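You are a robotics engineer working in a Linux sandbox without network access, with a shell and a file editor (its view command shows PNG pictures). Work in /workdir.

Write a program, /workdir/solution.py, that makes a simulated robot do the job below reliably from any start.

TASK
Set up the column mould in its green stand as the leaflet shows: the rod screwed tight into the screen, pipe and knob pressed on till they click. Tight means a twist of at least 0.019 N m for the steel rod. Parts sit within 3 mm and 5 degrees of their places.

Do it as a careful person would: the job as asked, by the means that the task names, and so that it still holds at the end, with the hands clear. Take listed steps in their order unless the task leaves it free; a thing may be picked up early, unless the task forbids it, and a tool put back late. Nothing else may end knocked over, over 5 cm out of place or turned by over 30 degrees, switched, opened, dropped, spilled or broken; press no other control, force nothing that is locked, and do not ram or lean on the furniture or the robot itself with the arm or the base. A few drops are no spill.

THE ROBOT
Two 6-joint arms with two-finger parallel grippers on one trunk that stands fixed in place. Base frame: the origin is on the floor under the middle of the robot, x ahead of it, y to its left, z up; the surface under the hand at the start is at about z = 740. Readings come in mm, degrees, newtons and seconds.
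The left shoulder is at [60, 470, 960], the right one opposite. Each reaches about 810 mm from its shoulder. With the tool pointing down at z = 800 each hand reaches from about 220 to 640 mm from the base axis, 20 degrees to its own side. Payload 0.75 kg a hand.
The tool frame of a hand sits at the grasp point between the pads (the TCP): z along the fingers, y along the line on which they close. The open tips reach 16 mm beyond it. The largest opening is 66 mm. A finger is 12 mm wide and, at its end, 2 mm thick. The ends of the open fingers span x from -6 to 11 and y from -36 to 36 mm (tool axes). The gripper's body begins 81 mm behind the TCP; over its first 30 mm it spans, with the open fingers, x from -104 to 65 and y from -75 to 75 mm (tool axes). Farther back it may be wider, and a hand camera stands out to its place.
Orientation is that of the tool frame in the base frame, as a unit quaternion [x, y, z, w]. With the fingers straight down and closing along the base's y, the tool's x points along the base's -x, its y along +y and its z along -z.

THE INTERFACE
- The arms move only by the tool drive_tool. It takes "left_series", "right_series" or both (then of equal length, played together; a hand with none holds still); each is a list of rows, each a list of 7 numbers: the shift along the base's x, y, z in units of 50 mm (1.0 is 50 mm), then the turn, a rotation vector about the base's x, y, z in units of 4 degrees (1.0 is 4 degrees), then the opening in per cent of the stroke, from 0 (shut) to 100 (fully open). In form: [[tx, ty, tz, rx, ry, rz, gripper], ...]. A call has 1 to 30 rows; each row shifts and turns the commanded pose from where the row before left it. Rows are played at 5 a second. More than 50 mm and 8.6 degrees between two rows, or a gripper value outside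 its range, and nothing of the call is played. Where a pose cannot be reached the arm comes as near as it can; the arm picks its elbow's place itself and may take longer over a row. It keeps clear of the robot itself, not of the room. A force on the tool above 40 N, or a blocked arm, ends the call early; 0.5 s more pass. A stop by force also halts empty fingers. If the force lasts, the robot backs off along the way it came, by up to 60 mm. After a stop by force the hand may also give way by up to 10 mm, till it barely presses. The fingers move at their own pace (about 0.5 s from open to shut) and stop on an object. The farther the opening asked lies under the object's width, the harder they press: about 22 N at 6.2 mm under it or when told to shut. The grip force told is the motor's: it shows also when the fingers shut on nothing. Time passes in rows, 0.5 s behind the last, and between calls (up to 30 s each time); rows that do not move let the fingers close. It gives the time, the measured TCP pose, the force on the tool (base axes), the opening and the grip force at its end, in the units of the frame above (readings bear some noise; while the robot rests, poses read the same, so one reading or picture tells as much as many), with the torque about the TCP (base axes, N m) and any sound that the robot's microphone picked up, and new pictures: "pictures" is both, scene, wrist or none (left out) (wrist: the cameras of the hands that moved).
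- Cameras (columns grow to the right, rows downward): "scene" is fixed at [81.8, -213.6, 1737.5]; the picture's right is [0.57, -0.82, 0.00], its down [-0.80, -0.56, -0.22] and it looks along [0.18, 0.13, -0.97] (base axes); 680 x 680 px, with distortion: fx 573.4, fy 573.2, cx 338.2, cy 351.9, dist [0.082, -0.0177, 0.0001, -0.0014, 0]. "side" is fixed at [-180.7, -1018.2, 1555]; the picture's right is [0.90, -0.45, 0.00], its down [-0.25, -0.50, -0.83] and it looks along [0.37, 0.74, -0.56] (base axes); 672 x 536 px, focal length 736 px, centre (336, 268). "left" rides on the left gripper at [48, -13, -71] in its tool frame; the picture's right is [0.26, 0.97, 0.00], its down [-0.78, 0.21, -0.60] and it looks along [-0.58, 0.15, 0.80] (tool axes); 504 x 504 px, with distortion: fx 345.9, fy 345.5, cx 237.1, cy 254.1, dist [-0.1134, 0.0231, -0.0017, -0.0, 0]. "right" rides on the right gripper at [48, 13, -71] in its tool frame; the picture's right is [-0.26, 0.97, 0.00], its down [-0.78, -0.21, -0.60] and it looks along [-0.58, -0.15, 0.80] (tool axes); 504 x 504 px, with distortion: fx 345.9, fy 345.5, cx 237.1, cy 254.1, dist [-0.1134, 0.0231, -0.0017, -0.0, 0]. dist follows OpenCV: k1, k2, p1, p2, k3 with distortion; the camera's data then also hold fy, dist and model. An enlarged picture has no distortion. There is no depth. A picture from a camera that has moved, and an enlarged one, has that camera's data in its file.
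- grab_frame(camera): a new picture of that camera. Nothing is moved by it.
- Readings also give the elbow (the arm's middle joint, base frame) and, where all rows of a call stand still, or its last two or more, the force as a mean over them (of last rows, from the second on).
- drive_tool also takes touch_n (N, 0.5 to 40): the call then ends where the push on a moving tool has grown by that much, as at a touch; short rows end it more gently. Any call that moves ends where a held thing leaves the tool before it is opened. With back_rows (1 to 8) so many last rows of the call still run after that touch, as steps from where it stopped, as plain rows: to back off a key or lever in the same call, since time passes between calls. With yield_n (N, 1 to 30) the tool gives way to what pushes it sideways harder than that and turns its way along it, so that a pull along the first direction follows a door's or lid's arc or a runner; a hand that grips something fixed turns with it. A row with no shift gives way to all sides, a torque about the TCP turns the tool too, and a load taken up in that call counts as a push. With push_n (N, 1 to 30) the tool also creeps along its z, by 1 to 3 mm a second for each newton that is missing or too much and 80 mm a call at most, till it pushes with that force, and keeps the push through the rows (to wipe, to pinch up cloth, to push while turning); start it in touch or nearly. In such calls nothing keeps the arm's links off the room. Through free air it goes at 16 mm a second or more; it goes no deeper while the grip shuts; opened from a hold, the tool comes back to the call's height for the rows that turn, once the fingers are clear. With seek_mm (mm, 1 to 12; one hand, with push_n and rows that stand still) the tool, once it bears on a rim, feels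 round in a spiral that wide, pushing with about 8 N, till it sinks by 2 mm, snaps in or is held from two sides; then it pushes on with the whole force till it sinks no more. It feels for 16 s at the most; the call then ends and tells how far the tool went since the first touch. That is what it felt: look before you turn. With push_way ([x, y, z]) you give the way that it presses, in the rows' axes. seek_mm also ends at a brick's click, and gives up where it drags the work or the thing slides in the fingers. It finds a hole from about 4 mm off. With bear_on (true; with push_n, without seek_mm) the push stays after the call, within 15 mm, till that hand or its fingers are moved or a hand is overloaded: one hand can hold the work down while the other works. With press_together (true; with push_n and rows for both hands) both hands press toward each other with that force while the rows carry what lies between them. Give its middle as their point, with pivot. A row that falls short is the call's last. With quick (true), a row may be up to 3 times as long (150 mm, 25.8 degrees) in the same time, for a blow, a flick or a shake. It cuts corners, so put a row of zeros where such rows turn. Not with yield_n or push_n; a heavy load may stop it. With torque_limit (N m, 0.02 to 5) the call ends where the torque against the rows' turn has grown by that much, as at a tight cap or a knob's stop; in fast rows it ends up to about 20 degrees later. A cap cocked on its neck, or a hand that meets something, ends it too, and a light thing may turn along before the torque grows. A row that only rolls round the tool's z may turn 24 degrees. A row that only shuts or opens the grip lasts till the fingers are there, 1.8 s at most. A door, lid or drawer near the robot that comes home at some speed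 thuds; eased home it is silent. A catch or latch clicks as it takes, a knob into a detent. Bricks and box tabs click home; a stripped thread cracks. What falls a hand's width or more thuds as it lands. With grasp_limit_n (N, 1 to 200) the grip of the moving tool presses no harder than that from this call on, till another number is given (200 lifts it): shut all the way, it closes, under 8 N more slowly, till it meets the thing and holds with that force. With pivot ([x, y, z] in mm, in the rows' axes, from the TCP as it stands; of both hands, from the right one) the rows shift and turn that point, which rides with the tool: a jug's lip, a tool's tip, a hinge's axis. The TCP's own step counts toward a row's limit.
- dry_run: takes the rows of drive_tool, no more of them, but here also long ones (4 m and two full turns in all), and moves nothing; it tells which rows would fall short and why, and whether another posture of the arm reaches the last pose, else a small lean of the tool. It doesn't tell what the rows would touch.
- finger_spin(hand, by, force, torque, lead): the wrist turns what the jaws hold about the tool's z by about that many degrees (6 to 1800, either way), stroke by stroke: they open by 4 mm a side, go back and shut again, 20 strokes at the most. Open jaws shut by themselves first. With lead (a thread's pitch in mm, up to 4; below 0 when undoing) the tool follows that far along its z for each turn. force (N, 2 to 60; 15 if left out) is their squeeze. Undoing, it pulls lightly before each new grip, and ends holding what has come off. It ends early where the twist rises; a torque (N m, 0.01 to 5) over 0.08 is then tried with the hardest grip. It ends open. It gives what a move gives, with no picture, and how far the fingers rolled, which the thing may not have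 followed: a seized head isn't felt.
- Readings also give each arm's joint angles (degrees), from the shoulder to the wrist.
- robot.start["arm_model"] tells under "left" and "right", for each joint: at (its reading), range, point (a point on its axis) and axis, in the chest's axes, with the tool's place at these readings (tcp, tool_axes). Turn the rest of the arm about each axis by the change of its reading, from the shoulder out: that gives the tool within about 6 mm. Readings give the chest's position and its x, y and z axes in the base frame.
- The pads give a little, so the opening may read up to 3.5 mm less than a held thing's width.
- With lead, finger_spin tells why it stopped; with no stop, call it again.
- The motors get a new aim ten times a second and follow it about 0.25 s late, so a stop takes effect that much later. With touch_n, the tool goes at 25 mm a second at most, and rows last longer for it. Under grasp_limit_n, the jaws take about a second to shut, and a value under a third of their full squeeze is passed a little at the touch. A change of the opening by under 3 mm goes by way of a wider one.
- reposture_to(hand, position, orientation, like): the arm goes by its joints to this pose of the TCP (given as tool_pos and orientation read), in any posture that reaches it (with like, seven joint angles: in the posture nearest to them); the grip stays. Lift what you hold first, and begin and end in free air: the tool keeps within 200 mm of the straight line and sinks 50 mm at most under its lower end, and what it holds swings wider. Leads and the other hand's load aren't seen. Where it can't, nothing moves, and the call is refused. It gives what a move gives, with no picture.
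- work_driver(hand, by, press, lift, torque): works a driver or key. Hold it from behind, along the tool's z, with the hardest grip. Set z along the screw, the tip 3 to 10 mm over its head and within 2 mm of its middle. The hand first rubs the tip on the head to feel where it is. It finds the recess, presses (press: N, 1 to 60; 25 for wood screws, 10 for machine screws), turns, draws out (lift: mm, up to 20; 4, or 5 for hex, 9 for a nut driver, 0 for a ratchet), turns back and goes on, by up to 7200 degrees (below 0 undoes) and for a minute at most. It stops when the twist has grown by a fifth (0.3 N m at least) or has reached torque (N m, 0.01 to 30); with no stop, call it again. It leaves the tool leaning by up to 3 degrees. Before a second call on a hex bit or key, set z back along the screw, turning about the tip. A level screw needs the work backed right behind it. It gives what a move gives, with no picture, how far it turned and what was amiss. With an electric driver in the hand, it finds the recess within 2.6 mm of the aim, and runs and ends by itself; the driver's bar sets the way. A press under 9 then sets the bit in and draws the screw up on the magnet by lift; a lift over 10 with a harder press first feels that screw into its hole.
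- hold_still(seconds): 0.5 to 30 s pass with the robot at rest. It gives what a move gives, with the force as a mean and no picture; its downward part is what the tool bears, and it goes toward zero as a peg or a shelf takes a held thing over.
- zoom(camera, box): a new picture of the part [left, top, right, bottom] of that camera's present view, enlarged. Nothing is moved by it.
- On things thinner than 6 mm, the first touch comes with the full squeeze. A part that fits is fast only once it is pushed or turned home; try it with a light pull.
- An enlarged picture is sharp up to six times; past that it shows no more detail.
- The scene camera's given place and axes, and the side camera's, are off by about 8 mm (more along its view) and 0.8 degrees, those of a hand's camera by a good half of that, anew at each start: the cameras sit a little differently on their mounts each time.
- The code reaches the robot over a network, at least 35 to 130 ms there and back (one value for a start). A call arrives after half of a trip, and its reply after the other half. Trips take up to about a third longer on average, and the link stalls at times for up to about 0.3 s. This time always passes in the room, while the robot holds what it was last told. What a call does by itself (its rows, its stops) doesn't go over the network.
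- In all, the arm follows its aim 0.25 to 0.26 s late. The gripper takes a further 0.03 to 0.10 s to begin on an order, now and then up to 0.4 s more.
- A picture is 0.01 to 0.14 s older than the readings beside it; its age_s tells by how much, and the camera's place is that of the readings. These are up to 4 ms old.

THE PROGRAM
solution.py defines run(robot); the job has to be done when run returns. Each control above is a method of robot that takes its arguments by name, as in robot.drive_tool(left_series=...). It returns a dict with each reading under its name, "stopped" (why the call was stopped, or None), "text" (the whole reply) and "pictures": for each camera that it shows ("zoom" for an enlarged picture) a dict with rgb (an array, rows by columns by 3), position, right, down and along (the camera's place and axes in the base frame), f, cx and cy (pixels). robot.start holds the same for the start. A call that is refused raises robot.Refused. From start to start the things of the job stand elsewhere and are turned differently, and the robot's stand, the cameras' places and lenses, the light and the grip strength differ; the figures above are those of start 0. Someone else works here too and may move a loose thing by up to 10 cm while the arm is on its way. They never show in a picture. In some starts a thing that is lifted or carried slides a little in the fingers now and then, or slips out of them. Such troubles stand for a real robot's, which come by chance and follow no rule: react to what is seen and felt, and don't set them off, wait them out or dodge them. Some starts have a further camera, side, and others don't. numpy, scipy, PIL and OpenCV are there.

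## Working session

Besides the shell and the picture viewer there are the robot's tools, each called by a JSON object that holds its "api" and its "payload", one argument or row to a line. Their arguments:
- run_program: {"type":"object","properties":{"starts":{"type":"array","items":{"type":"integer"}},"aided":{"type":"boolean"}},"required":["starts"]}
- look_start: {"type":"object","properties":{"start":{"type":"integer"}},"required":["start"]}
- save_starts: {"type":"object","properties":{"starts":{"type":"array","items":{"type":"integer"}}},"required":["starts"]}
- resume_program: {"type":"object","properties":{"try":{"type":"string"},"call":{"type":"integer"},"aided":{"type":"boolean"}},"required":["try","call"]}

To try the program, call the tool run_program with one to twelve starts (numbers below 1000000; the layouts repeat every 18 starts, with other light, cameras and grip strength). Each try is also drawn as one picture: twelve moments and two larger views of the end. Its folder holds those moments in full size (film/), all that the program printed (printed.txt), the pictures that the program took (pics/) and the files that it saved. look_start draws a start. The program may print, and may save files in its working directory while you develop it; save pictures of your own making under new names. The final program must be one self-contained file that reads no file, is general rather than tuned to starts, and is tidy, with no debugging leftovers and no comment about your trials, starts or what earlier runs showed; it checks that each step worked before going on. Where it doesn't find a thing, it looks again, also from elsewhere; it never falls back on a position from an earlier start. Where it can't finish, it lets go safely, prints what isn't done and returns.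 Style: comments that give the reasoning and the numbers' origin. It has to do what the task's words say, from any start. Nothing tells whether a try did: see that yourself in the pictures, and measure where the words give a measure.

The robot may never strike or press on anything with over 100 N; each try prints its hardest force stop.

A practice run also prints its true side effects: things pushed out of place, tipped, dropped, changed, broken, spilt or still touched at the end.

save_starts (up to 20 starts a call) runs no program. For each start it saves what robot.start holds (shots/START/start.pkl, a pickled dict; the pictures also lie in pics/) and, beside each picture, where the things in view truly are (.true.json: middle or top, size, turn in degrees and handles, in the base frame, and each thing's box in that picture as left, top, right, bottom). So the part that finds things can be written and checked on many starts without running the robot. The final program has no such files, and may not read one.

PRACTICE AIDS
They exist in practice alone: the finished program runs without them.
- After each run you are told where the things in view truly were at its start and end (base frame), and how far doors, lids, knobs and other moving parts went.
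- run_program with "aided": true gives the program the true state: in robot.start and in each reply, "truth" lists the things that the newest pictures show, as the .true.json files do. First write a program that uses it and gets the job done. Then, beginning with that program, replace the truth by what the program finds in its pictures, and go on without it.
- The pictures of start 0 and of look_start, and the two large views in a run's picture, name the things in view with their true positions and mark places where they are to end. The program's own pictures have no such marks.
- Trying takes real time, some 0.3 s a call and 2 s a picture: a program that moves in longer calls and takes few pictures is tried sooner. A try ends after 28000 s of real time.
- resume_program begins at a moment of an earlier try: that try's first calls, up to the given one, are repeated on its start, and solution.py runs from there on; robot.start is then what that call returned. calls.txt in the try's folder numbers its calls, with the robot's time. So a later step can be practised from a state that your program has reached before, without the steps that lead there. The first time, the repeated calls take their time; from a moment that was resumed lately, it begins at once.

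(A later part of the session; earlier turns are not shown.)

```bash
cd /workdir && cat src/f_job.py
```

```text
# ---------------------------------------------------------------- the job

# For each part: the rims that it must get past, as the part that takes it and the height of its
# foot in the mould when the two meet.
ENTRIES = {"cup": [("stand", 24)], "screen": [("cup", 40)], "rod": [("screen", 40)], "pipe": [("cup", 40)],
           "guide": [("rod", 200), ("pipe", 128)], "collar": [("guide", 139)], "knob": [("rod", 210)]}
# Where a part is tried in turn, from the axis as measured; the chamfers catch about 1.5 mm.
SEARCH = [np.zeros(3)] * 3 + [1.7 * level(a) for a in (0, 180, 90, 270)]
CLICKING = ("pipe", "knob")
SNAP_FORCE = 8   # the most (N) that these are pressed with at first; they click at 2 to 5 N
SCREW_FORCE = 4  # on the rod (N): the cup then holds the screen to 0.04 N m, and the fingers slip no sooner
TIGHT = 0.019    # N m, from the task


class Job(Bench):

    def __init__(self, robot):
        super().__init__(robot)
        self.twists = []  # of each stroke on the rod

    def driver(self):
        """The arm that fetches and turns the rod."""
        return min(self.arms, key=lambda arm: norm(arm.shoulder - self.things["holder"].foot))

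    def prepare(self):
        """Calibrates the hand cameras on the fingers, and the scene camera on a hand's view of the stand."""
        self.survey("holder")
        for arm in self.arms:
            for bearing in (0, 45, -30):
                self.park(bearing)
                if arm.calibrate():
                    break
            else:
                raise Trouble(f"the {arm.side} camera does not make out the fingers")
        if "stand" not in self.things:
            self.survey("stand")
        _, arm, rot = self.plan(self.things["stand"])
        self.overlook(arm, self.things["stand"], rot)
        sighted = self.sight(arm, arm.look(), "stand")
        self.survey("stand")
        self.bias = self.bias + (sighted.foot - self.things["stand"].foot) * [1, 1, 0]

    def shift(self, name, *dislike):
        """Stands a loose part elsewhere."""
        _, arm, rot = self.plan(self.things[name])
        self.pick(arm, name, rot)
        self.put_down(arm, *dislike)
        self.park()

    def site(self):
        """The best place for the stand, or None if it stands well; loose parts are cleared off its way there."""
        start, places = self.things["stand"].foot, (AREA + self.bias).reshape(-1, 3)

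        def off_track(points, ends):
            way = ends - start
            share = np.clip(((points - start) * way).sum(-1) / np.maximum(norm(way) ** 2, 1), 0, 1)
            return norm(points - start - share[..., None] * way) - RADIUS["stand"]

        length = norm(places - start)
        cost = length / 200 + (length > 25) + (np.maximum(85 - self.room.ravel(), 0) / 5) ** 2
        for arm in self.arms:  # pointing down a hand is at ease up to 460 mm, leaning up to 560 mm
            far = np.maximum(norm((places - arm.shoulder)[:, :2]) - (460 if arm is self.driver() else 560), 0) / 60
            cost += far ** 2 + (arm is self.driver()) * far ** 6
        in_way = {name: off_track(body.foot, places) - FOOTPRINT[name][1] < min(20, norm(body.foot - start) - 135)
                  if name == "holder" else off_track(body.foot, places) - RADIUS[name] < 20
                  for name, body in self.things.items() if name not in ("stand", "rod")}
        best = np.argmin(cost + sum(blocks * (100 if name == "holder" else 0.7) for name, blocks in in_way.items()))
        if length[best] <= 25:
            return None
        for name in [name for name, blocks in in_way.items() if blocks[best]]:
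            self.shift(name, lambda spots: (np.maximum(160 - off_track(spots, places[best]), 0) / 50) ** 4)
        return Body("stand", places[best], UP)

    def draw_stand(self, goal):
        """Slides the stand, which is too heavy to lift."""
        start = self.things["stand"]
        _, arm, rot = self.plan(start, goal)
        self.overlook(arm, start, rot)
        stand = self.sight(arm, arm.look(), "stand").seat("stand")
        if norm((stand.foot - start.foot)[:2]) > 30:
            raise Trouble("the stand has been moved")
        # Pinching the socket's wall on the leading side lets the stand trail instead of swinging round.
        stand = self.grasp(arm, stand, rot, jaws=PINCH + [0, np.copysign(33.5, (start.foot - goal.foot) @ rot[:, 1]), 0])
        way = (goal.foot - stand.foot) * [1, 1, 0]
        arm.move(arm.pos + way + 12 * unit(way), pace=5)  # under that pull the soft joints trail by 12 mm
        self.things["stand"] = goal
        arm.relax()
        self.release(arm)
        arm.move(arm.pos + UP * 35, pace=10)
        self.survey("stand")
        if norm(self.things["stand"].foot - goal.foot) > 35:
            raise Trouble("the stand did not come all the way")

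    def make_site(self):
        """Brings the stand to where a hand can turn the rod from above, and makes room for the mould."""
        self.empty_hands()
        self.survey("stand")
        for _ in range(3):  # the holder may bar the straight way
            if goal := self.site():
                self.draw_stand(goal)
        for i, name in enumerate(ORDER):
            if i > ORDER.index("rod") and name in self.things:
                now, self.built = self.plan(self.things[name])[0], ORDER[:i]
                then, self.built = self.plan(self.things[name])[0], ORDER[:1]
                if then > now + 4:
                    self.shift(name)

    # ---- putting a part in

    def make_way(self, part):
        """Moves loose parts that keep the hands from this one."""
        cost = self.plan(part)[0]
        for name, body in list(self.things.items()):
            if cost > DETOUR and name not in (part.name, "stand", "holder", "rod") and norm(body.foot - part.foot) < 200:
                del self.things[name]
                without, self.things[name] = self.plan(part)[0], body
                if without + self.plan(body)[0] + DETOUR < cost:
                    self.shift(name, lambda spots: (np.maximum(260 - norm(spots - part.foot), 0) / 50) ** 2)
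                    cost = without

    def fetch(self, name):
        """Picks a part up, unless it is in a hand already. Gives that arm."""
        for arm in self.arms:
            if arm.load:
                if self.failures > 1:
                    self.survey("stand")
                return arm
        self.survey(name)
        self.make_way(self.things[name])
        cost, arm, rot = self.plan(self.things[name], self.mould().seat(name))
        if name != "rod" and cost > self.plan(self.things[name])[0] + DETOUR:  # no one grip suits both ends
            self.shift(name)
            _, arm, rot = self.plan(self.things[name], self.mould().seat(name))
        self.pick(arm, name, rot)
        return arm

    def parts(self, mould, but=None):
        return [mould.seat(name) for name in self.built if name != but]

    def side_view(self, arm, others=()):
        """The mould as a hand sees it from the side."""
        mould = self.mould()
        rot = downward(heading(mould.foot - arm.shoulder) + (0, 20, -20)[self.failures % 3], 30)
        pos = mould.at(75) - rot @ FAR_VIEW
        if norm(arm.pos - pos) > 40 or arm.grip < STROKE:
            arm.grip = STROKE
            self.travel(arm, pos, rot)
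        return self.sight(arm, arm.look(), "stand", others)

    def watch(self, arm, mould):
        """Where the mould is for a hand whose load hides it, as the other hand sees them both."""
        other, held = self.arms[arm is self.arms[0]], self.check_load(arm)
        seen = self.side_view(other, [held])
        load = held.moved(seen.foot - mould.foot)
        view = other.look_closely(seen.seat("stand"), load)
        load = measure(view, load, [seen], slack=28)
        seen = measure(view, seen, [load], slack=2, tilt=1)
        return seen.turned(turn_of(swing(load.axis, held.axis)), load.foot).moved(held.foot - load.foot)

    def aim(self, arm, mould, taker):
        """Measures load and mould closely. Gives the mould, and the axis of the part that takes the load."""
        if arm.load.name == "pipe":
            return (self.watch(arm, mould),) * 2
        view = arm.look_closely(mould, arm.from_tool(arm.load))
        held = self.check_load(arm, view, [mould])
        mould = refine(view, mould, [held], slack=7, tilt=1)
        part = mould.seat(taker)
        part = refine(arm.look_closely(part), part, [held, *self.parts(mould, but=taker)],
                      slack=5 if taker == "screen" else 1.5, height=0.5, tilt=0.2)
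        return mould, mould.moved(mould.offset(part.at(HEIGHT[taker]))[0])

    def tries(self, arm, mould, taker, entry):
        """Feeds the load on to a rim, anew each time. Yields the axis, and the load where it got to."""
        line = mould
        for aside in SEARCH:
            arm.feed(arm.load.foot, line, entry + 20, step=9 if arm.load.name == "guide" else 18)
            arm.feed(arm.load.foot, line.moved(aside), entry + 8, step=5)
            mould, line = self.aim(arm, mould, taker)
            if line.moved(aside).takes(arm.from_tool(arm.load), np.inf, aside=4, tilt=2.5):
                arm.feed(arm.load.foot, line.moved(aside), entry - 6)
                yield line, self.check_load(arm, others=[mould])
            arm.poise(line, entry + 11)
        raise Trouble(f"the {arm.load.name} does not go in")

    def bring(self, name):
        """Brings a part just over the mould. Gives the arm, and the mould as it sees it."""
        arm = self.fetch(name)
        if name == "pipe":
            self.travel(arm, *self.above(arm, self.mould()))
            mould = self.watch(arm, self.mould())
        else:
            mould = self.carry_over(arm, "stand")
        arm.poise(mould, HEIGHT[mould.name] + 16)
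        return arm, mould

    def lay_in(self, name):
        """Feeds a part in till it is past the rims that it could catch on. Gives the arm and the axis."""
        arm, line = self.bring(name)
        for taker, entry in ENTRIES[name]:
            for line, held in self.tries(arm, line, taker, entry):
                if line.takes(held, entry - 3.5, aside=6, tilt=5):
                    break
        return arm, line

    def let_down(self, arm, force):
        """Feeds the load straight on till it bears with that force (N) or clicks, and lets go."""
        heard = len(self.sounds)
        arm.feed(arm.load.foot, arm.from_tool(arm.load), -20, force, step=2)
        if "snap" not in self.sounds[heard:]:
            arm.relax()
        self.release(arm)

    def sits(self, part, line):
        """Whether a part is in its place; the screen has 4 mm of play till the pipe is in."""
        return line.takes(part, SEATS[part.name] + 2.5, aside=6.5 if part.name == "screen" else 4, tilt=5)

    def inspect(self, name):
        """Looks for a part in the mould. Gives the arm and axes to pinch it, the mould, and the part or None."""
        seat = self.mould().seat(name)
        _, arm, rot = self.plan(seat, seat)
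        mould = self.side_view(arm, [] if name in self.built else [seat])
        seat = mould.seat(name)
        part, share = fit(arm.look_closely(seat), seat, self.parts(mould, but=name), slack=10, tilt=5)
        # A better match than usual is asked, as the mould has other rims of the same size.
        return arm, rot, mould, part if share > 0.72 else None

    def take_hold(self, arm, rot, mould, part):
        self.overlook(arm, Body("mould to " + max(part.name, self.built[-1], key=ORDER.index), mould.foot, UP), rot)
        arm.load = arm.to_tool(self.grasp(arm, part, rot, self.parts(mould, but=part.name)))

    def retake(self, name):
        """Looks in the mould for a part that is missing. True if it sits; else it is taken out."""
        if name in self.things or not self.failures or any(arm.load for arm in self.arms):
            return False
        self.survey("stand")
        if name != "rod" and name in self.things and norm(self.things[name].foot - self.mould().foot) > 100:
            return False
        self.things.pop(name, None)
        arm, rot, mould, part = self.inspect(name)
        if part and name != "rod" and self.sits(part, mould):
            return True
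        if part:
            self.take_hold(arm, rot, mould, part)
            self.get_clear(arm)
        return False

    def ease_screen(self, arm, line):
        """Lifts the screen by its rod and stirs it, till the pipe drops off its rim; then holds the pipe again."""
        arm.move(line.seat("rod").at(GRIPS["rod"][0] + 15) - arm.rot @ PINCH, pace=8)
        rod = self.regrip(arm, line.seat("rod"), [line.seat("pipe")])
        foot = arm.to_tool(rod).foot
        arm.stir(UP * 9 - line.offset(rod.foot)[0], 4)
        arm.feed(foot, line, SEATS["rod"] - 8, force=1, step=5)
        self.release(arm, gap=STROKE)
        arm.load = arm.to_tool(self.regrip(arm, line.seat("pipe"), self.parts(line)))

    def put_in(self, name):
        """Puts a part in its place. One that does not click falls its last 2 mm, so as not to jolt the rest."""
        if not self.retake(name):
            heard = len(self.sounds)
            arm, line = self.lay_in(name)
            arm.feed(arm.load.foot, line, SEATS[name] + 2, force=0)
            for count in range({"pipe": 4, "knob": 1}.get(name, 0)):
                if count and "snap" not in self.sounds[heard:]:
                    self.ease_screen(arm, line)
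                if "snap" not in self.sounds[heard:]:
                    self.let_down(arm, SNAP_FORCE + 2 * count)
            if arm.load:
                self.release(arm, gap=9 if name == "screen" else 18)  # the cup leaves the fingers little room
            arm.move(arm.pos + UP * 40, pace=8)
            part = line.seat(name)
            if not self.sits(measure(arm.look_closely(part), part, self.parts(line), slack=6), line):
                raise Trouble(f"the {name} does not sit in its place")
            self.get_clear(arm)
        self.built.append(name)

    def fast(self):
        """How many parts are clicked home, by what has been heard."""
        return self.sounds.count("snap") - self.sounds.count("pop")

    def secure(self):
        """Sees to it that pipe and knob are clicked home: a slight push from the side pops the pipe again."""
        due = sum(name in self.built for name in CLICKING)
        for name in ["knob", "collar"] if "knob" in self.built else self.built[-1:]:
            if self.fast() < due:
                self.survey("stand")
                arm, rot, mould, _ = self.inspect(name)
                self.take_hold(arm, rot, mould, mould.seat(name))
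                if self.fast() < due:
                    self.let_down(arm, SNAP_FORCE + 3 * self.failures)
                self.get_clear(arm)
        if self.fast() < due:
            raise Trouble("a click is missing")

    # ---- the rod

    def start_rod(self):
        """Starts the rod's thread. It is not let go till the screen hangs on it, or it might topple."""
        self.retake("rod")
        arm, mould = self.bring("rod")
        for line, _ in self.tries(arm, mould, *ENTRIES["rod"][0]):
            rot = arm.rot
            arm.screw(arm.load, line, 120, SCREW_FORCE)
            arm.move(arm.pos + UP * 16, pace=3)
            rod = self.check_load(arm)
            view = arm.look_closely(line.seat("cup"))
            cup = refine(view, line.seat("cup"), [rod, *self.parts(line, but="cup")], slack=6)
            hanging = Body("screen", rod.at(-21), rod.axis)
            screen, share = fit(view, hanging.moved(UP * -5), [cup, rod], slack=6, height=10)
            if share > GOOD_MATCH and norm(screen.foot - hanging.foot) < cup.offset(screen.foot)[1] - 4:
                break
            arm.move(*arm.holding(rod, 0, rot), pace=5)
        arm.move(*arm.holding(cup, 29, arm.rot), pace=3)
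        self.let_down(arm, 2)
        self.built.append("rod")
        arm.move(arm.pos + UP * 80, pace=8)

    def tighten_rod(self):
        """Turns the rod, stroke by stroke, till the screen turns along against the cup's friction."""
        self.survey("stand")
        arm = self.driver()
        rot = downward(heading(self.things["stand"].foot - arm.shoulder))
        arm.grip = STROKE
        self.travel(arm, self.mould().at(HEIGHT["mould to rod"] + 45) - rot @ (PINCH - [60, 0, 0]), rot)
        mould = self.sight(arm, arm.look(), "stand")
        arm.true_roll()
        arm.roll_to(-155)
        others, jaws = self.parts(mould, but="rod"), Body("rod", PINCH, -UP)
        rod = self.grasp(arm, mould.seat("rod"), arm.rot, others)
        for _ in range(10):
            line = Body("rod", arm.from_tool(jaws).foot, UP)
            arm.bear(PINCH, SCREW_FORCE - arm.push())
            self.twists.append(arm.screw(jaws, line, 160 - arm.q[5], SCREW_FORCE))
            arm.relax()
            self.release(arm, gap=20)
            # The thread runs freely for five strokes; those tell the wrist's own friction.
            if len(self.twists) >= 7 and np.mean(self.twists[-2:]) > np.median(self.twists[:5]) + TIGHT:
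                arm.roll_to(0)
                arm.move(arm.pos + UP * 80, pace=8)
                return
            arm.roll_to(-155)
            rod = self.regrip(arm, rod, others)
        raise Trouble("the rod's twist does not rise")

    # ---- getting clear

    def seated(self, arm):
        """Whether a hand holds a part that is fast in the mould, or counts as built."""
        name = arm.load.name
        return name in self.built or name in CLICKING and self.fast() > CLICKING.index(name)

    def get_clear(self, arm):
        """Lifts a hand out of whatever it was working on. It keeps a load that is not yet in the mould."""
        if arm.grip == 0 and (not arm.load or arm.width < GRIPS[arm.load.name][1] - 6 or self.seated(arm)):
            arm.relax()
            self.release(arm, gap=9)
        rise = min(45, 900 - arm.pos[2])
        if "stand" in self.things and norm(self.mould().offset(arm.pos)[0]) < 50:
            lowest = min(arm.pos[2] - 17, arm.from_tool(arm.load).foot[2] if arm.load else np.inf)
            rise = TABLE + HEIGHT[self.mould().name] + 40 - lowest
        if rise > 0:
            arm.move(arm.pos + UP * rise, pace=10)

    def empty_hands(self):
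        for arm in self.arms:
            if arm.load:
                self.put_down(arm)

    def recover(self):
        """Makes ready for another try. A part that is barely held, or has failed thrice, is gripped afresh."""
        for arm in self.arms:
            self.get_clear(arm)
            if arm.load and arm.load.name != "rod" and (self.failures == 3 or arm.depth() < LEAST_DEPTH):
                self.put_down(arm)


def run(robot):
    job = Job(robot)
    steps = [("finding the stand", job.prepare),
             ("bringing the stand within reach", job.make_site),
             ("the cup in the stand", lambda: job.put_in("cup")),
             ("the screen in the cup", lambda: job.put_in("screen")),
             ("the rod in the screen", job.start_rod),
             ("the rod screwed tight", job.tighten_rod),
             ("the pipe in the cup", lambda: job.put_in("pipe")),
             ("the pipe clicked home", job.secure),
             ("the guide on the pipe", lambda: job.put_in("guide")),
             ("the pipe still fast under the guide", job.secure),
             ("the collar in the guide", lambda: job.put_in("collar")),
             ("the pipe still fast under the collar", job.secure),
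             ("the knob on the rod", lambda: job.put_in("knob")),
             ("pipe and knob clicked home", job.secure)]
    while steps and job.failures < 6:
        try:
            if job.failures:
                job.recover()
            steps[0][1]()
            job.failures, job.shunned = 0, []
            print("Done:", steps.pop(0)[0])
        except (Trouble, robot.Refused) as trouble:
            job.failures += 1
            job.shunned += [arm.rot for arm in job.arms]
            print(f"Trouble with {steps[0][0]}: {trouble}")
    try:
        if steps:
            job.recover()
            job.empty_hands()
        job.park()
    except (Trouble, robot.Refused) as trouble:
        print("Trouble getting clear:", trouble)
    if steps:
        print("Not done:", "; ".join(name for name, _ in steps))
```

```bash
cd /workdir && cat src/b_vision.py src/d_find.py; cat tools/dev.py
```

```text
# ---------------------------------------------------------------- pictures

class View:
    """A picture with its camera's model."""

    def __init__(self, picture):
        self.rgb = np.ascontiguousarray(picture["rgb"], np.uint8)
        self.pos = np.array(picture["position"], float)
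        self.axes = Rotation.from_matrix([picture[k] for k in ("right", "down", "along")]).as_matrix()
        self.f = np.array([picture["f"], picture.get("fy", picture["f"])], float)
        self.centre = np.array([picture["cx"], picture["cy"]]) - 0.5
        self.dist = np.array(picture.get("dist", np.zeros(5)), float)
        self.size = np.array(self.rgb.shape[1::-1])
        self.smooth = cv2.GaussianBlur(self.rgb.astype(np.float32), (0, 0), 0.7)
        self.blind = np.zeros(self.rgb.shape[:2], np.uint8)

    def project(self, points):
        local = (np.asarray(points, float) - self.pos) @ self.axes.T
        depth = np.maximum(local[..., 2], 1.0)
        x, y = local[..., 0] / depth, local[..., 1] / depth
        k1, k2, p1, p2, k3 = self.dist
        r2 = np.minimum(x * x + y * y, 2.0)  # the lens model only holds within the picture
        k = 1 + r2 * (k1 + r2 * (k2 + r2 * k3))
        bent = [x * k + 2 * p1 * x * y + p2 * (r2 + 2 * x * x), y * k + p1 * (r2 + 2 * y * y) + 2 * p2 * x * y]
        return np.stack(bent, -1) * self.f + self.centre

    def ray(self, pixels):
        flat = (np.asarray(pixels, float) - self.centre) / self.f
        straight = cv2.undistortPoints(flat.reshape(-1, 1, 2), np.eye(3), self.dist).reshape(flat.shape)
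        return unit(np.concatenate([straight, np.ones(flat.shape[:-1] + (1,))], -1) @ self.axes)

    def on_level(self, pixels, z):
        ray = self.ray(pixels)
        return self.pos + ray * (z - self.pos[2]) / np.minimum(ray[..., 2:], -0.01)

    def scale(self, point):
        """Pixels to the millimetre at a point."""
        return self.f[0] / max((point - self.pos) @ self.axes[2], 20.0)

    def sample(self, image, pixels):
        at = np.rint(np.clip(pixels, 0, self.size - 1)).astype(int)
        return image[at[..., 1], at[..., 0]]

    def shows(self, pixels):
        inside = ((pixels > 3) & (pixels < self.size - 4)).all(-1)
        return inside & (self.sample(self.blind, pixels) == 0)

    def normals(self, points, tangents):
        """Where edge points lie in the picture, and the edges' normals there."""
        pixels = self.project(points)
        return pixels, unit(self.project(points + 0.1 * tangents) - pixels)[:, ::-1] * [1, -1]

    def effects(self, points, tangents, motions):
        """How far (px) each motion takes each edge point across its edge."""
        pixels, normals = self.normals(points, tangents)
        return np.stack([((self.project(points + 1e-3 * m) - pixels) * normals).sum(1) * 1e3 for m in motions], 1)

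    def edges_along(self, pixels, normals, reach):
        """Along each normal: how far off (px) the clearest colour steps lie, and how clear (0 to 1)."""
        steps = np.arange(-reach - 3.5, reach + 3.51, 0.5)
        line = 0
        for aside in (-2, 0, 2):
            start = pixels + aside * normals[:, ::-1] * [1, -1]
            at = (start[:, None] + steps[:, None] * normals[:, None]).astype(np.float32)
            line = line + cv2.remap(self.smooth, at[..., 0], at[..., 1], cv2.INTER_CUBIC,
                                    borderMode=cv2.BORDER_REPLICATE) / 3
        slope = norm(line[:, 2:] - line[:, :-2])
        before, here, after = slope[:, 5:-7], slope[:, 6:-6], slope[:, 7:-5]
        # An edge stands out from the slope 3 px away, a shadow does not; grain reaches 2 grey levels.
        rise = np.maximum(here - np.minimum(slope[:, :-12], slope[:, 12:]) - 2, 0) * (here >= after) * (here > before)
        vertex = np.clip(0.25 * (before - after) / np.minimum(before - 2 * here + after, -1e-6), -0.25, 0.25)
        best = np.argsort(-rise, 1)[:, :2 + reach // 4]
        return np.take_along_axis(steps[7:-7] + vertex, best, 1), np.take_along_axis(rise / (rise + 4), best, 1)

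    def likely_shifts(self, points, tangents, slack, depth_slack, count=3):
        """The shifts, within the slack (mm), that best lay a set of edge points on edges."""
        middle = points.mean(0)
        scale, sight = self.scale(middle), unit(middle - self.pos)
        pixels, normals = self.normals(points, tangents)
        step = max(1.5, slack * scale / 16)
        soft = cv2.GaussianBlur(np.sqrt(self.smooth), (0, 0), 0.8 * step)  # the root lifts dark edges
        du, dv = (cv2.Sobel(soft, -1, *order) * step for order in ((1, 0), (0, 1)))
        side = np.arange(-np.ceil(slack * scale / step), slack * scale / step + 1) * step / scale
        across = np.stack(np.meshgrid(side, side), -1).reshape(-1, 2) @ self.axes[:2]
        growth = norm(self.project(points + sight) - pixels).mean()
        layers = int(min(6, np.ceil(depth_slack * growth / step)))
        shifts = np.vstack([across + d * sight for d in np.linspace(-depth_slack, depth_slack, 2 * layers + 1)])
        at = self.project(points + shifts[:, None])
        du, dv = self.sample(du, at), self.sample(dv, at)
        normals = normals.astype(np.float32)
        over = norm(du * normals[:, :1] + dv * normals[:, 1:])
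        along = norm(du * normals[:, 1:] - dv * normals[:, :1])
        score = ((over - along) / (over + along + 4) * self.shows(at)).sum(1)
        found = []
        for _ in range(count):
            best = score.argmax()
            found.append(shifts[best])
            score[norm(at[:, ::8] - at[best, ::8]).mean(1) < 2.5 * step] = -np.inf
        return found


def section_edges(section, eye):
    """Edge points of a solid of revolution seen from eye, in its own axes.

    Gives points, tangents and whether each is an outline (one face turned to the eye and one away)
    rather than a crease, which only shows by its shading.
    """
    along = np.roll(section, -1, 0) - section
    way = unit(along)
    around = (np.arange(96) + 0.5) * 2 * np.pi / 96
    far, bearing = np.hypot(*eye[:2]), np.arctan2(eye[1], eye[0])
    facing = (way[:, 1:] * (far * np.cos(around - bearing) - section[:, :1])
              - way[:, :1] * (eye[2] - section[:, 1:])) > 0
    rows = []
    for i, (r, h) in enumerate(section):
        bend = np.degrees(np.arctan2(way[i - 1, 0] * way[i, 1] - way[i - 1, 1] * way[i, 0], way[i - 1] @ way[i]))
        outline = (facing[i] != facing[i - 1]) & (bend > 0)
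        keep = (outline | (facing[i] & facing[i - 1] & (abs(bend) > 35))) & (r > 0)
        c, s = np.cos(around[keep]), np.sin(around[keep])
        rows.append(np.c_[r * c, r * s, h + 0 * c, -s, c, 0 * c, outline[keep]])
        if way[i, 1] > 0.1 and norm(along[i]) > 3:
            graze = (r + way[i, 0] / way[i, 1] * (eye[2] - h)) / max(far, 1e-6)
            count = int(norm(along[i]))
            rs, hs = (section[i] + (np.arange(count)[:, None] + 0.5) / count * along[i]).T
            for sign in (1, -1) if abs(graze) < 1 else ():
                c, s = np.cos(bearing + sign * np.arccos(graze)), np.sin(bearing + sign * np.arccos(graze))
                rest = np.tile([way[i, 0] * c, way[i, 0] * s, way[i, 1], 1], (count, 1))
                rows.append(np.c_[rs * c, rs * s, hs, rest])
    rows = np.vstack(rows)
    return rows[:, :3], rows[:, 3:6], rows[:, 6] > 0


def hides(body, eye, points):
    """Which of the points the body hides from the eye."""
    axes = basis(body.axis)
    p = (points - body.foot) @ axes.T
    length, d = norm(eye - points), unit(eye - points) @ axes.T
    hit = np.zeros(len(p), bool)
    for section in SECTIONS[body.name]:
        for (r0, h0), (r1, h1) in zip(section, np.roll(section, -1, 0)):
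            if h0 == h1:
                t = (h0 - p[:, 2]) / (d[:, 2] + 1e-12)
                r = norm(p[:, :2] + t[:, None] * d[:, :2])
                hit |= (t > 0.6) & (t < length) & ((r - r0) * (r - r1) < 0)
            elif max(r0, r1) > 0:
                k = (r1 - r0) / (h1 - h0)
                r = r0 + k * (p[:, 2] - h0)
                a = (d[:, :2] ** 2).sum(1) - (k * d[:, 2]) ** 2 + 1e-12
                b = (p[:, :2] * d[:, :2]).sum(1) - k * d[:, 2] * r
                square = b * b - a * ((p[:, :2] ** 2).sum(1) - r * r)
                for sign in (1, -1):
                    t = (sign * np.sqrt(np.maximum(square, 0)) - b) / a
                    h = p[:, 2] + t * d[:, 2]
                    hit |= (square > 1e-3) & (t > 0.6) & (t < length) & ((h - h0) * (h - h1) < 0)
    return hit


def visible_edges(view, body, others):
    axes = basis(body.axis)
    eye = axes @ (view.pos - body.foot)
    points, tangents, outline = map(np.concatenate, zip(*(section_edges(s, eye) for s in EDGED[body.name])))
    # The screen's boss is a hexagon: good for hiding things, but not round.
    keep = (body.name != "screen") | (np.abs(norm(points[:, :2]) - 7.9) > 0.1)
    points, tangents = points @ axes + body.foot, tangents @ axes
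    pixels = view.project(points)
    keep &= view.shows(pixels)
    # One point for each 4 px of edge, so that near and far count by their size in the picture.
    keep[1:] &= np.diff(np.cumsum(norm(np.diff(pixels, axis=0))) // 4, prepend=-1) > 0
    for solid in (body, *others):
        keep[keep] = ~hides(solid, view.pos, points[keep])
    return points[keep], tangents[keep], outline[keep]


def edge_step(view, points, tangents, weights, motions, reach, trust, expected):
    """The amounts of some motions that best lay edge points on the picture's edges within reach (px).

    trust (1 / spread) and expected tell what is known of the amounts beforehand. Rims have several
    edges side by side, so robust least squares start from many guesses. Also gives each point's match.
    """
    offsets, clear = view.edges_along(*view.normals(points, tangents), reach)
    effect, prior = view.effects(points, tangents, motions), np.diag(trust ** 2)
    weights = weights * min(1, 50 / weights.sum())  # neighbouring points err together
    scatter = np.linalg.cholesky(np.linalg.inv(effect.T @ effect / len(points) / (reach / 4) ** 2 + prior))
    steps = np.random.default_rng(0).normal(size=(1 + 5 * (reach - 2), len(trust))) @ scatter.T
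    steps[0] = 0
    for spread in np.geomspace(max(reach / 3, 1), 0.8, 7):
        miss = offsets - (steps @ effect.T)[..., None]
        match = clear / (1 + (miss / spread) ** 2)
        aims, match = offsets[np.arange(len(points)), match.argmax(2)], match.max(2)
        weighted = effect.T * (weights * match ** 2)[:, None]
        steps = np.linalg.solve(weighted @ effect + prior, weighted @ aims[..., None] + (prior @ expected)[:, None])[..., 0]
    best = np.argmax(match @ weights - norm((steps - expected) * trust) ** 2)
    return steps[best], match[best]


def first_guesses(view, guess, others, pivot, slack, height, tilt):
    """Yields the guess, upright and then tilted each way, shifted to where it meets most edges."""
    u, v, _ = basis(guess.axis)
    for way in (0 * u, u, -u, v, -v) if tilt > 1 else (0 * u,):
        body = guess.turned(tilt * way, guess.at(pivot))
        points, tangents, outline = visible_edges(view, body, others)
        some = np.flatnonzero(outline)[::max(1, outline.sum() // 70)]
        if len(some):
            yield from map(body.moved, view.likely_shifts(points[some], tangents[some], slack, height))


def fit(view, guess, others=(), slack=4.0, height=None, tilt=3.0):
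    """Fits a part's edges to a picture. Gives the body and the share of its outline that matched.

    slack and height (mm) and tilt (degrees) say how far off the guess may be; others may hide it.
    """
    height = slack if height is None else height
    trust = 1 / np.array([slack, slack, height, tilt, tilt])
    points, _, outline = visible_edges(view, guess, others)
    least = max(12, outline.sum() / 2)  # a pose that hides most of the outline would match too easily
    if outline.sum() < least:
        return guess, 0.0
    pivot = guess.offset(points[outline].mean(0))[1]
    best, best_score, best_share = guess, 0, 0.0
    for count, body in enumerate(first_guesses(view, guess, others, pivot, slack, height, tilt), 1):
        for reach in (14, 8, 4, 2):
            points, tangents, outline = visible_edges(view, body, others)
            if outline.sum() < least:
                break
            axes, middle, weights = basis(body.axis), body.at(pivot), np.where(outline, 1.0, 0.2)
            back = np.r_[axes @ (guess.at(pivot) - middle), axes[:2] @ np.degrees(np.cross(body.axis, guess.axis))]
            step, match = edge_step(view, points, tangents, weights, body.motions(points, pivot), reach, trust, back)
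            body = body.turned(step[3:] @ axes[:2], middle).moved(step[:3] @ axes)
        else:
            score = np.average(match, weights=weights) - 0.01 * norm(back * trust) ** 2
            if score > best_score:
                best, best_score, best_share = body, score, np.mean(match[outline] > 0.15)
        if count % 3 == 0 and best_share > 0.95 - 0.015 * count:
            break
    return best, best_share


def doubt(view, body, others):
    """The variance (square mm) that a fit would leave in the place of the body's top.

    Errors of neighbouring edge points go together, so each is taken to be as bad as 2 px.
    """
    points, tangents, outline = visible_edges(view, body, others)
    effect = view.effects(points, tangents, body.motions(points, HEIGHT[body.name]))[outline] / 2
    return np.trace(np.linalg.inv(effect.T @ effect + np.diag([0.02, 0.02, 0.02, 0.3, 0.3]))[:3, :3])


# ---------------------------------------------------------------- finding things by colour

# Hue (degrees), how far it may stray, and least saturation, all relative to the grey of the table.
PAINTS = {"stand": (151, 25, 0.15), "screen": (32, 13, 0.55), "guide": (207, 20, 0.3),
          "collar": (53, 9, 0.6), "knob": (3, 14, 0.4), "holder": (39, 9, 0.28)}
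# Half the width of what is sure to have that colour, and of all of it: the holder's foot is square.
FOOTPRINT = {name: (0.9 * r, r) for name, r in RADIUS.items()} | {"holder": (40, 64)}


def grid(low, high, step):
    """Points on the table."""
    x, y = np.meshgrid(*(np.arange(a, b, step) for a, b in zip(low[:2], high[:2])), indexing="ij")
    return np.stack([x, y, np.full(x.shape, TABLE)], -1)


AREA_STEP = 5
AREA = grid((170, -600), (800, 600), AREA_STEP)  # all that the hands can reach in front of the robot
MIDDLE = grid((330, -300), (520, 300), 10)       # where most of what shows is sure to be table


class Colours:
    """A picture's colours relative to the table's, which takes out exposure and colour cast."""

    def __init__(self, view, table):
        self.view = view
        logs, pixels = np.log(view.smooth + 8), view.project(table.reshape(-1, 3))
        seen = view.shows(pixels)
        logs -= np.median(view.sample(logs, pixels[seen] if seen.any() else pixels), 0)
        red, yellow = logs @ [1, -0.5, -0.5], logs @ [0, 0.866, -0.866]
        self.light, self.saturation = logs.mean(-1), np.hypot(red, yellow)
        self.hue = np.degrees(np.arctan2(yellow, red))

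    def spot(self, name, places):
        """Of these places, the one where the part's colour is best ringed by bare table, and how well."""
        view, places = self.view, places.reshape(-1, 1, 3)
        ring = np.array([level(a) for a in range(0, 360, 15)])
        # The outline runs round the foot on the near side and round the top on the far side.
        rise = np.clip(0.5 + 2 * unit((places - view.pos) * [1, 1, 0])[:, 0] @ ring.T, 0, 1)[..., None]
        top = UP * (10 if name in ("stand", "holder", "screen") else HEIGHT[name])
        inner, outer = FOOTPRINT[name]
        on = view.project(places + inner * ring + top)
        off = view.project(np.hstack([places + (outer + gap) * ring + rise * top for gap in (10, 18)]))

        light = view.sample(self.light, off)
        ground = np.clip(np.median(light, 1, keepdims=True), -0.5, 0.3)
        bare = (np.abs(light - ground + 0.07) < 0.27) & (view.sample(self.saturation, off) < 0.15)
        spread = np.ones((2 * int(2.5 * view.scale(places.mean((0, 1))) + 0.8) + 1,) * 2, np.uint8)
        if name in PAINTS:
            hue, stray, saturation = PAINTS[name]
            mask = (np.abs((self.hue - hue + 180) % 360 - 180) < stray) & (self.saturation > saturation)
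            painted = view.sample(cv2.dilate(mask.astype(np.uint8), spread), on)
        else:
            contrast = {"cup": -0.6, "pipe": 0.4}[name]
            extreme = view.sample(cv2.dilate(np.where(self.saturation < 0.2, self.light / contrast, -9), spread), on)
            painted = extreme - ground / contrast > 1

        def share(good, pixels):
            seen = view.shows(pixels)
            return (good * seen).sum(1) / np.maximum(seen.sum(1), 0.6 * seen.shape[1])

        score = share(painted, on) ** 3 * share(bare, off) ** 1.5
        found = []
        while len(found) < 4 and score.max() > 0.2:
            away = norm(places[:, 0] - places[score.argmax(), 0])
            plateau = (score >= 0.9 * score.max()) & (away < 25)
            found.append((Body(name, places[plateau, 0].mean(0), UP), score.max()))
            score[away < outer + 20] = 0
        return found

    def find(self, name, places):
        """The part, roughly, if it stands at one of these places."""
        found, least = None, 0.4
        for body, score in self.spot(name, places):
            if name not in PAINTS:  # there is much else that is black or white, so the shape must match too
                body, share = fit(self.view, body, slack=8, height=3, tilt=0.5)
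                score *= 1.8 * share ** 2
            if score > least:
                found, least = body, score
        return found

    def room(self, things):
        """For each point of the area: how far (mm) it is to what is neither table nor one of the things."""
        view = self.view
        free = ((np.abs(self.light + 0.05) < 0.4) & (self.saturation < 0.15)).astype(np.uint8)
        for body in things:
            outline = body.surface(margin=FOOTPRINT[body.name][1] - RADIUS[body.name] + 15)
            cv2.fillConvexPoly(free, cv2.convexHull(view.project(outline).astype(np.int32)), 1)
        pixels = view.project(AREA)
        free = cv2.medianBlur(view.sample(free, pixels) * view.shows(pixels), 3)
        return cv2.distanceTransform(np.pad(free, 1), cv2.DIST_L2, 5)[1:-1, 1:-1] * AREA_STEP

# ================= development hooks (not in the final program)
import pickle, time, os, builtins, traceback
np.set_printoptions(precision=1, suppress=True, linewidth=200)
DEV = dict(calls=0, base=0, t=0, stop=None, troubles=0, max_troubles=4)
_out = open('out.txt', 'w')
class Halt(BaseException): pass
def log(*a):
    builtins.print(f"[{DEV['calls']}]", *a, file=_out, flush=True)
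def print(*a):
    log(*a, f"(t={DEV['t']})")
    s = ' '.join(map(str, a))
    if s.startswith('Trouble with'):
        log(''.join(traceback.format_exc().splitlines(True)[3::2][:-1]).replace('  File "', '').replace('\n', ' | ')[-400:] if False else [f.name for f in traceback.extract_tb(__import__('sys').exc_info()[2]) if f.name != 'w'])
        DEV['troubles'] += 1
        if DEV['troubles'] > DEV['max_troubles']: raise Halt()
    if DEV['stop'] and s.startswith('Done: ' + DEV['stop']): raise Halt()
def truth(r):
    return {t['name'].split()[-1]: t for t in r.get('truth', [])}
def tbody(T, n):
    return Body(n, np.array([*T[n]['centre'][:2], T[n]['foot_top_z'][0]], float), UP)
def tstr(*names):
    T = DEV.get('T', {})
    return '; '.join(f"{n} {T[n]['centre'][:2]} z{T[n]['foot_top_z'][0]} t{T[n]['tilt']} y{T[n]['yaw']}" for n in names if n in T)
def draw(view, body, others, im):
    p, t, o = visible_edges(view, body, others)
    if len(p):
        px, nr = view.normals(p, t); off, st = view.edges_along(px, nr, 2)
        for a, g, k in zip(px, (st / (1 + (off / .8) ** 2)).max(1) > 0.15, o):
            cv2.circle(im, tuple(np.rint(a * 16).astype(int)), 12 if k else 6, (255, 255, 0) if g else (255, 0, 255), -1, cv2.LINE_AA, 4)
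    return int(o.sum())
def canvas(view):
    return (255 * (view.rgb[..., ::-1] / 255) ** 0.7).astype(np.uint8).copy()
_fit = fit
def fit(view, guess, others=(), *a, **k):
    others = list(others)
    body, share = _fit(view, guess, others, *a, **k)
    if view.pos[2] > 1400: return body, share
    if not hasattr(view, 'im'):
        view.im = canvas(view); view.tag = f"v{DEV['calls']:04d}"; view.fits = []
        if os.path.exists(view.tag + '.jpg'): view.tag += 'b'
    n = draw(view, body, others, view.im); cv2.imwrite(view.tag + '.jpg', view.im)
    pack = lambda b: (b.name, b.foot, b.axis)
    view.fits.append((pack(guess), [pack(o) for o in others], a, k, pack(body), share))
    pickle.dump(dict(png=cv2.imencode('.png', view.rgb)[1], blind=cv2.imencode('.png', view.blind)[1], fits=view.fits,
                     **{n: getattr(view, n) for n in ('pos', 'axes', 'f', 'centre', 'dist')}), open(view.tag + '.pkl', 'wb'))
    log(f"   fit {body.name} {body.foot} tilt {np.degrees(body.axis[:2])} q {share:.2f} n {n} moved {body.foot - guess.foot} | {tstr('stand' if 'mould' in body.name else body.name)}")
    return body, share
class Spy:
    def __init__(self, robot):
        self._r = robot; self.start = robot.start; self.Refused = robot.Refused; self.last = robot.start; DEV['T'] = truth(robot.start)
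    def __getattr__(self, name):
        f = getattr(self._r, name)
        def call(**k):
            DEV['calls'] += 1
            r = f(**k); self.last = r; DEV['t'] = r.get('time', DEV['t']); DEV['T'] = truth(r) or DEV['T']
            ex = [l for l in r['text'].split('\n') if not l.startswith(('left_', 'right_', 'left joints', 'right joints', 'chest', 'time'))]
            if name in ('grab_frame', 'zoom'): ex = [l for l in ex if 'heard' in l]
            if ex or r.get('stopped'): log(f"   !! {name} stopped={r.get('stopped')}", ex)
            if name == 'grab_frame' and k['camera'] == 'scene':
                pickle.dump(dict(pic={**r['pictures']['scene'], 'rgb': cv2.imencode('.png', r['pictures']['scene']['rgb'])[1]}, T=truth(r)), open(f"s{DEV['calls']:04d}.pkl", 'wb'))
            return r
        return call
def hook(cls, name, after):
    f = getattr(cls, name)
    def w(self, *a, **k):
        r = f(self, *a, **k); after(self, r, *a, **k); return r
    setattr(cls, name, w)
def _step(tag):
    def f(a, r, point, *x, **k):
        line = DEV.get('line'); name = a.load.name if a.load else line.name if line else ''
        o, h = line.offset(a.pos + a.rot @ point) if line else (a.pos + a.rot @ point, a.pos[2])
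        log(f"      . {tag} {name} miss {o[:2]} h {h:.1f} push {a.push():.1f} F {np.array(a.reply[a.side + '_ft_force'])} w {a.width} | {tstr(name)}")
    return f
hook(Arm, 'nudge', _step('n')); hook(Arm, 'bear', _step('b'))
_feed = Arm.feed
def feed(a, point, line, height, *x, **k):
    DEV['line'] = line; c = DEV['calls']
    try: r = _feed(a, point, line, height, *x, **k)
    finally: DEV['line'] = None
    name = a.load.name if a.load else line.name
    if DEV['calls'] > c: log(f"  feed {name} to {height}: {r:.1f} n {DEV['calls'] - c} miss {line.offset(a.pos + a.rot @ point)[0][:2]} push {a.push():.1f} | {tstr(name)}")
    return r
Arm.feed = feed
hook(Arm, 'screw', lambda a, r, held, line, *x, **k: log(f"  screw twist {r:.3f} miss {line.offset(a.from_tool(held).foot)[0][:2]} z {a.pos[2]} push {a.push():.1f} | {tstr('rod', 'screen', 'cup')}"))
hook(Arm, 'stir', lambda a, r, *x, **k: log(f"  stir | {tstr('rod', 'screen', 'pipe', 'cup')}"))
hook(Body, 'takes', lambda l, r, b, below, **k: log(f"  takes {b.name} {r} off {l.offset(b.foot)[0][:2]} h {l.offset(b.foot)[1]:.1f}<{below} tilt {angle(b.axis, l.axis):.1f}"))
hook(Arm, 'follow', lambda a, r, poses, *x, **k: log(f"      . move {a.side} {a.pos} err {a.pos - poses[-1][0]} {norm(turn_of(a.rot @ poses[-1][1].T)):.1f} F {np.array(a.reply[a.side + '_ft_force'])}"))
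hook(Arm, 'set_grip', lambda a, r, w: log(f"  grip {a.side} {w:.0f} -> {a.width}"))
hook(Arm, 'level_by', lambda a, r, b: log(f"  skew {a.side} {turn_of(a.skew)}"))
hook(Arm, 'calibrate', lambda a, r: log(f"  calibrate {a.side} {r} {a.camera_place}"))
hook(Bench, 'plan', lambda s, r, a, b=None, *x, **k: any(a is t for t in s.things.values()) and log(f"  plan {a.name} {a.foot[:2]}->{(b or a).foot[:2]} {r[1].side} cost {r[0]:.1f} lean {angle(r[2][:, 2], -UP):.0f} yaw {heading(r[2][:, 1]) - 90 - heading(a.foot - r[1].shoulder):.0f}"))
hook(Bench, 'viewpoint', lambda s, r, arm, pos, rot, body: log(f"  viewpoint {r - pos} yaw {heading(rot[:, 1]) - 90 - heading(pos - arm.shoulder):.0f} doubt {doubt(arm.view(arm.picture, (r, rot)), body, [arm.load.moved(r, rot)]):.2f}"))
hook(Bench, 'check_load', lambda s, r, arm, *x, **k: log(f"  load {arm.load.name} pinch {arm.load.offset(PINCH)[0]} h {arm.load.offset(PINCH)[1]:.1f} axis {np.degrees(np.arcsin(arm.load.axis[:2]))} w {arm.width}"))
hook(Job, 'watch', lambda s, r, arm, m: log(f"  watch off {r.offset(arm.from_tool(arm.load).foot)} moved {r.foot - m.foot} | {tstr('pipe', 'cup', 'screen')}"))
hook(Bench, 'survey', lambda s, r, w: log("  survey", w, 'bias', s.bias[:2], {n: (b.foot[:2] - (DEV['T'][n]['centre'][:2] if n in DEV['T'] else 0)).round().astype(int).tolist() for n, b in s.things.items()}))
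def state(job):
    pack = lambda b: b and (b.name, b.foot.tolist(), b.axis.tolist())
    return dict(calls=DEV['calls'], things={n: pack(b) for n, b in job.things.items()}, built=job.built, bias=job.bias.tolist(),
                extra={k: v for k, v in vars(job).items() if k in ('twists', 'failures')}, sounds=job.sounds,
                arms=[dict(load=pack(a.load), grip=a.grip, **{k: getattr(a, k).tolist() for k in ('aim', 'skew', 'camera_place', 'camera_axes')}) for a in job.arms])
_init = Job.__init__
def _job_init(job, robot):
    _init(job, robot); DEV['job'] = job
    S = DEV.get('resume')
    if S:
        unpack = lambda b: b and Body(b[0], np.array(b[1]), np.array(b[2]))
        DEV['calls'] = S['calls']
        job.things = {n: unpack(b) for n, b in S['things'].items()}; job.built = S['built']; job.bias = np.array(S['bias']); vars(job).update(S['extra']); job.sounds[:] = S.get('sounds', ['snap'] * ('pipe' in S['built']))
        for a, d in zip(job.arms, S['arms']):
            a.load, a.grip = unpack(d['load']), d['grip']
            for k in ('aim', 'skew', 'camera_place', 'camera_axes'): setattr(a, k, np.array(d[k]))
            a.read(robot.start); a.look()
Job.__init__ = _job_init
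_print = print
def print(*a):
    if a[0] == 'Done:':
        DEV['done'] = DEV.get('done', 0) + 1
        open(f"state{DEV['done']}.txt", 'w').write(repr({**state(DEV['job']), 'done': DEV['done']}).replace('np.float64', '').replace('np.', ''))
    _print(*a)
_run = run
def run(robot):
    DEV['done'] = DEV.get('resume', {}).get('done', 0)
    try: _run(Spy(robot))
    except Halt: log('HALT')
    except Exception: log(traceback.format_exc()); builtins.print('EXC')
    builtins.print('done', DEV['done'], 'troubles', DEV['troubles'], 'calls', DEV['calls'], 't', DEV['t'], 'cpu', round(time.process_time()))
```

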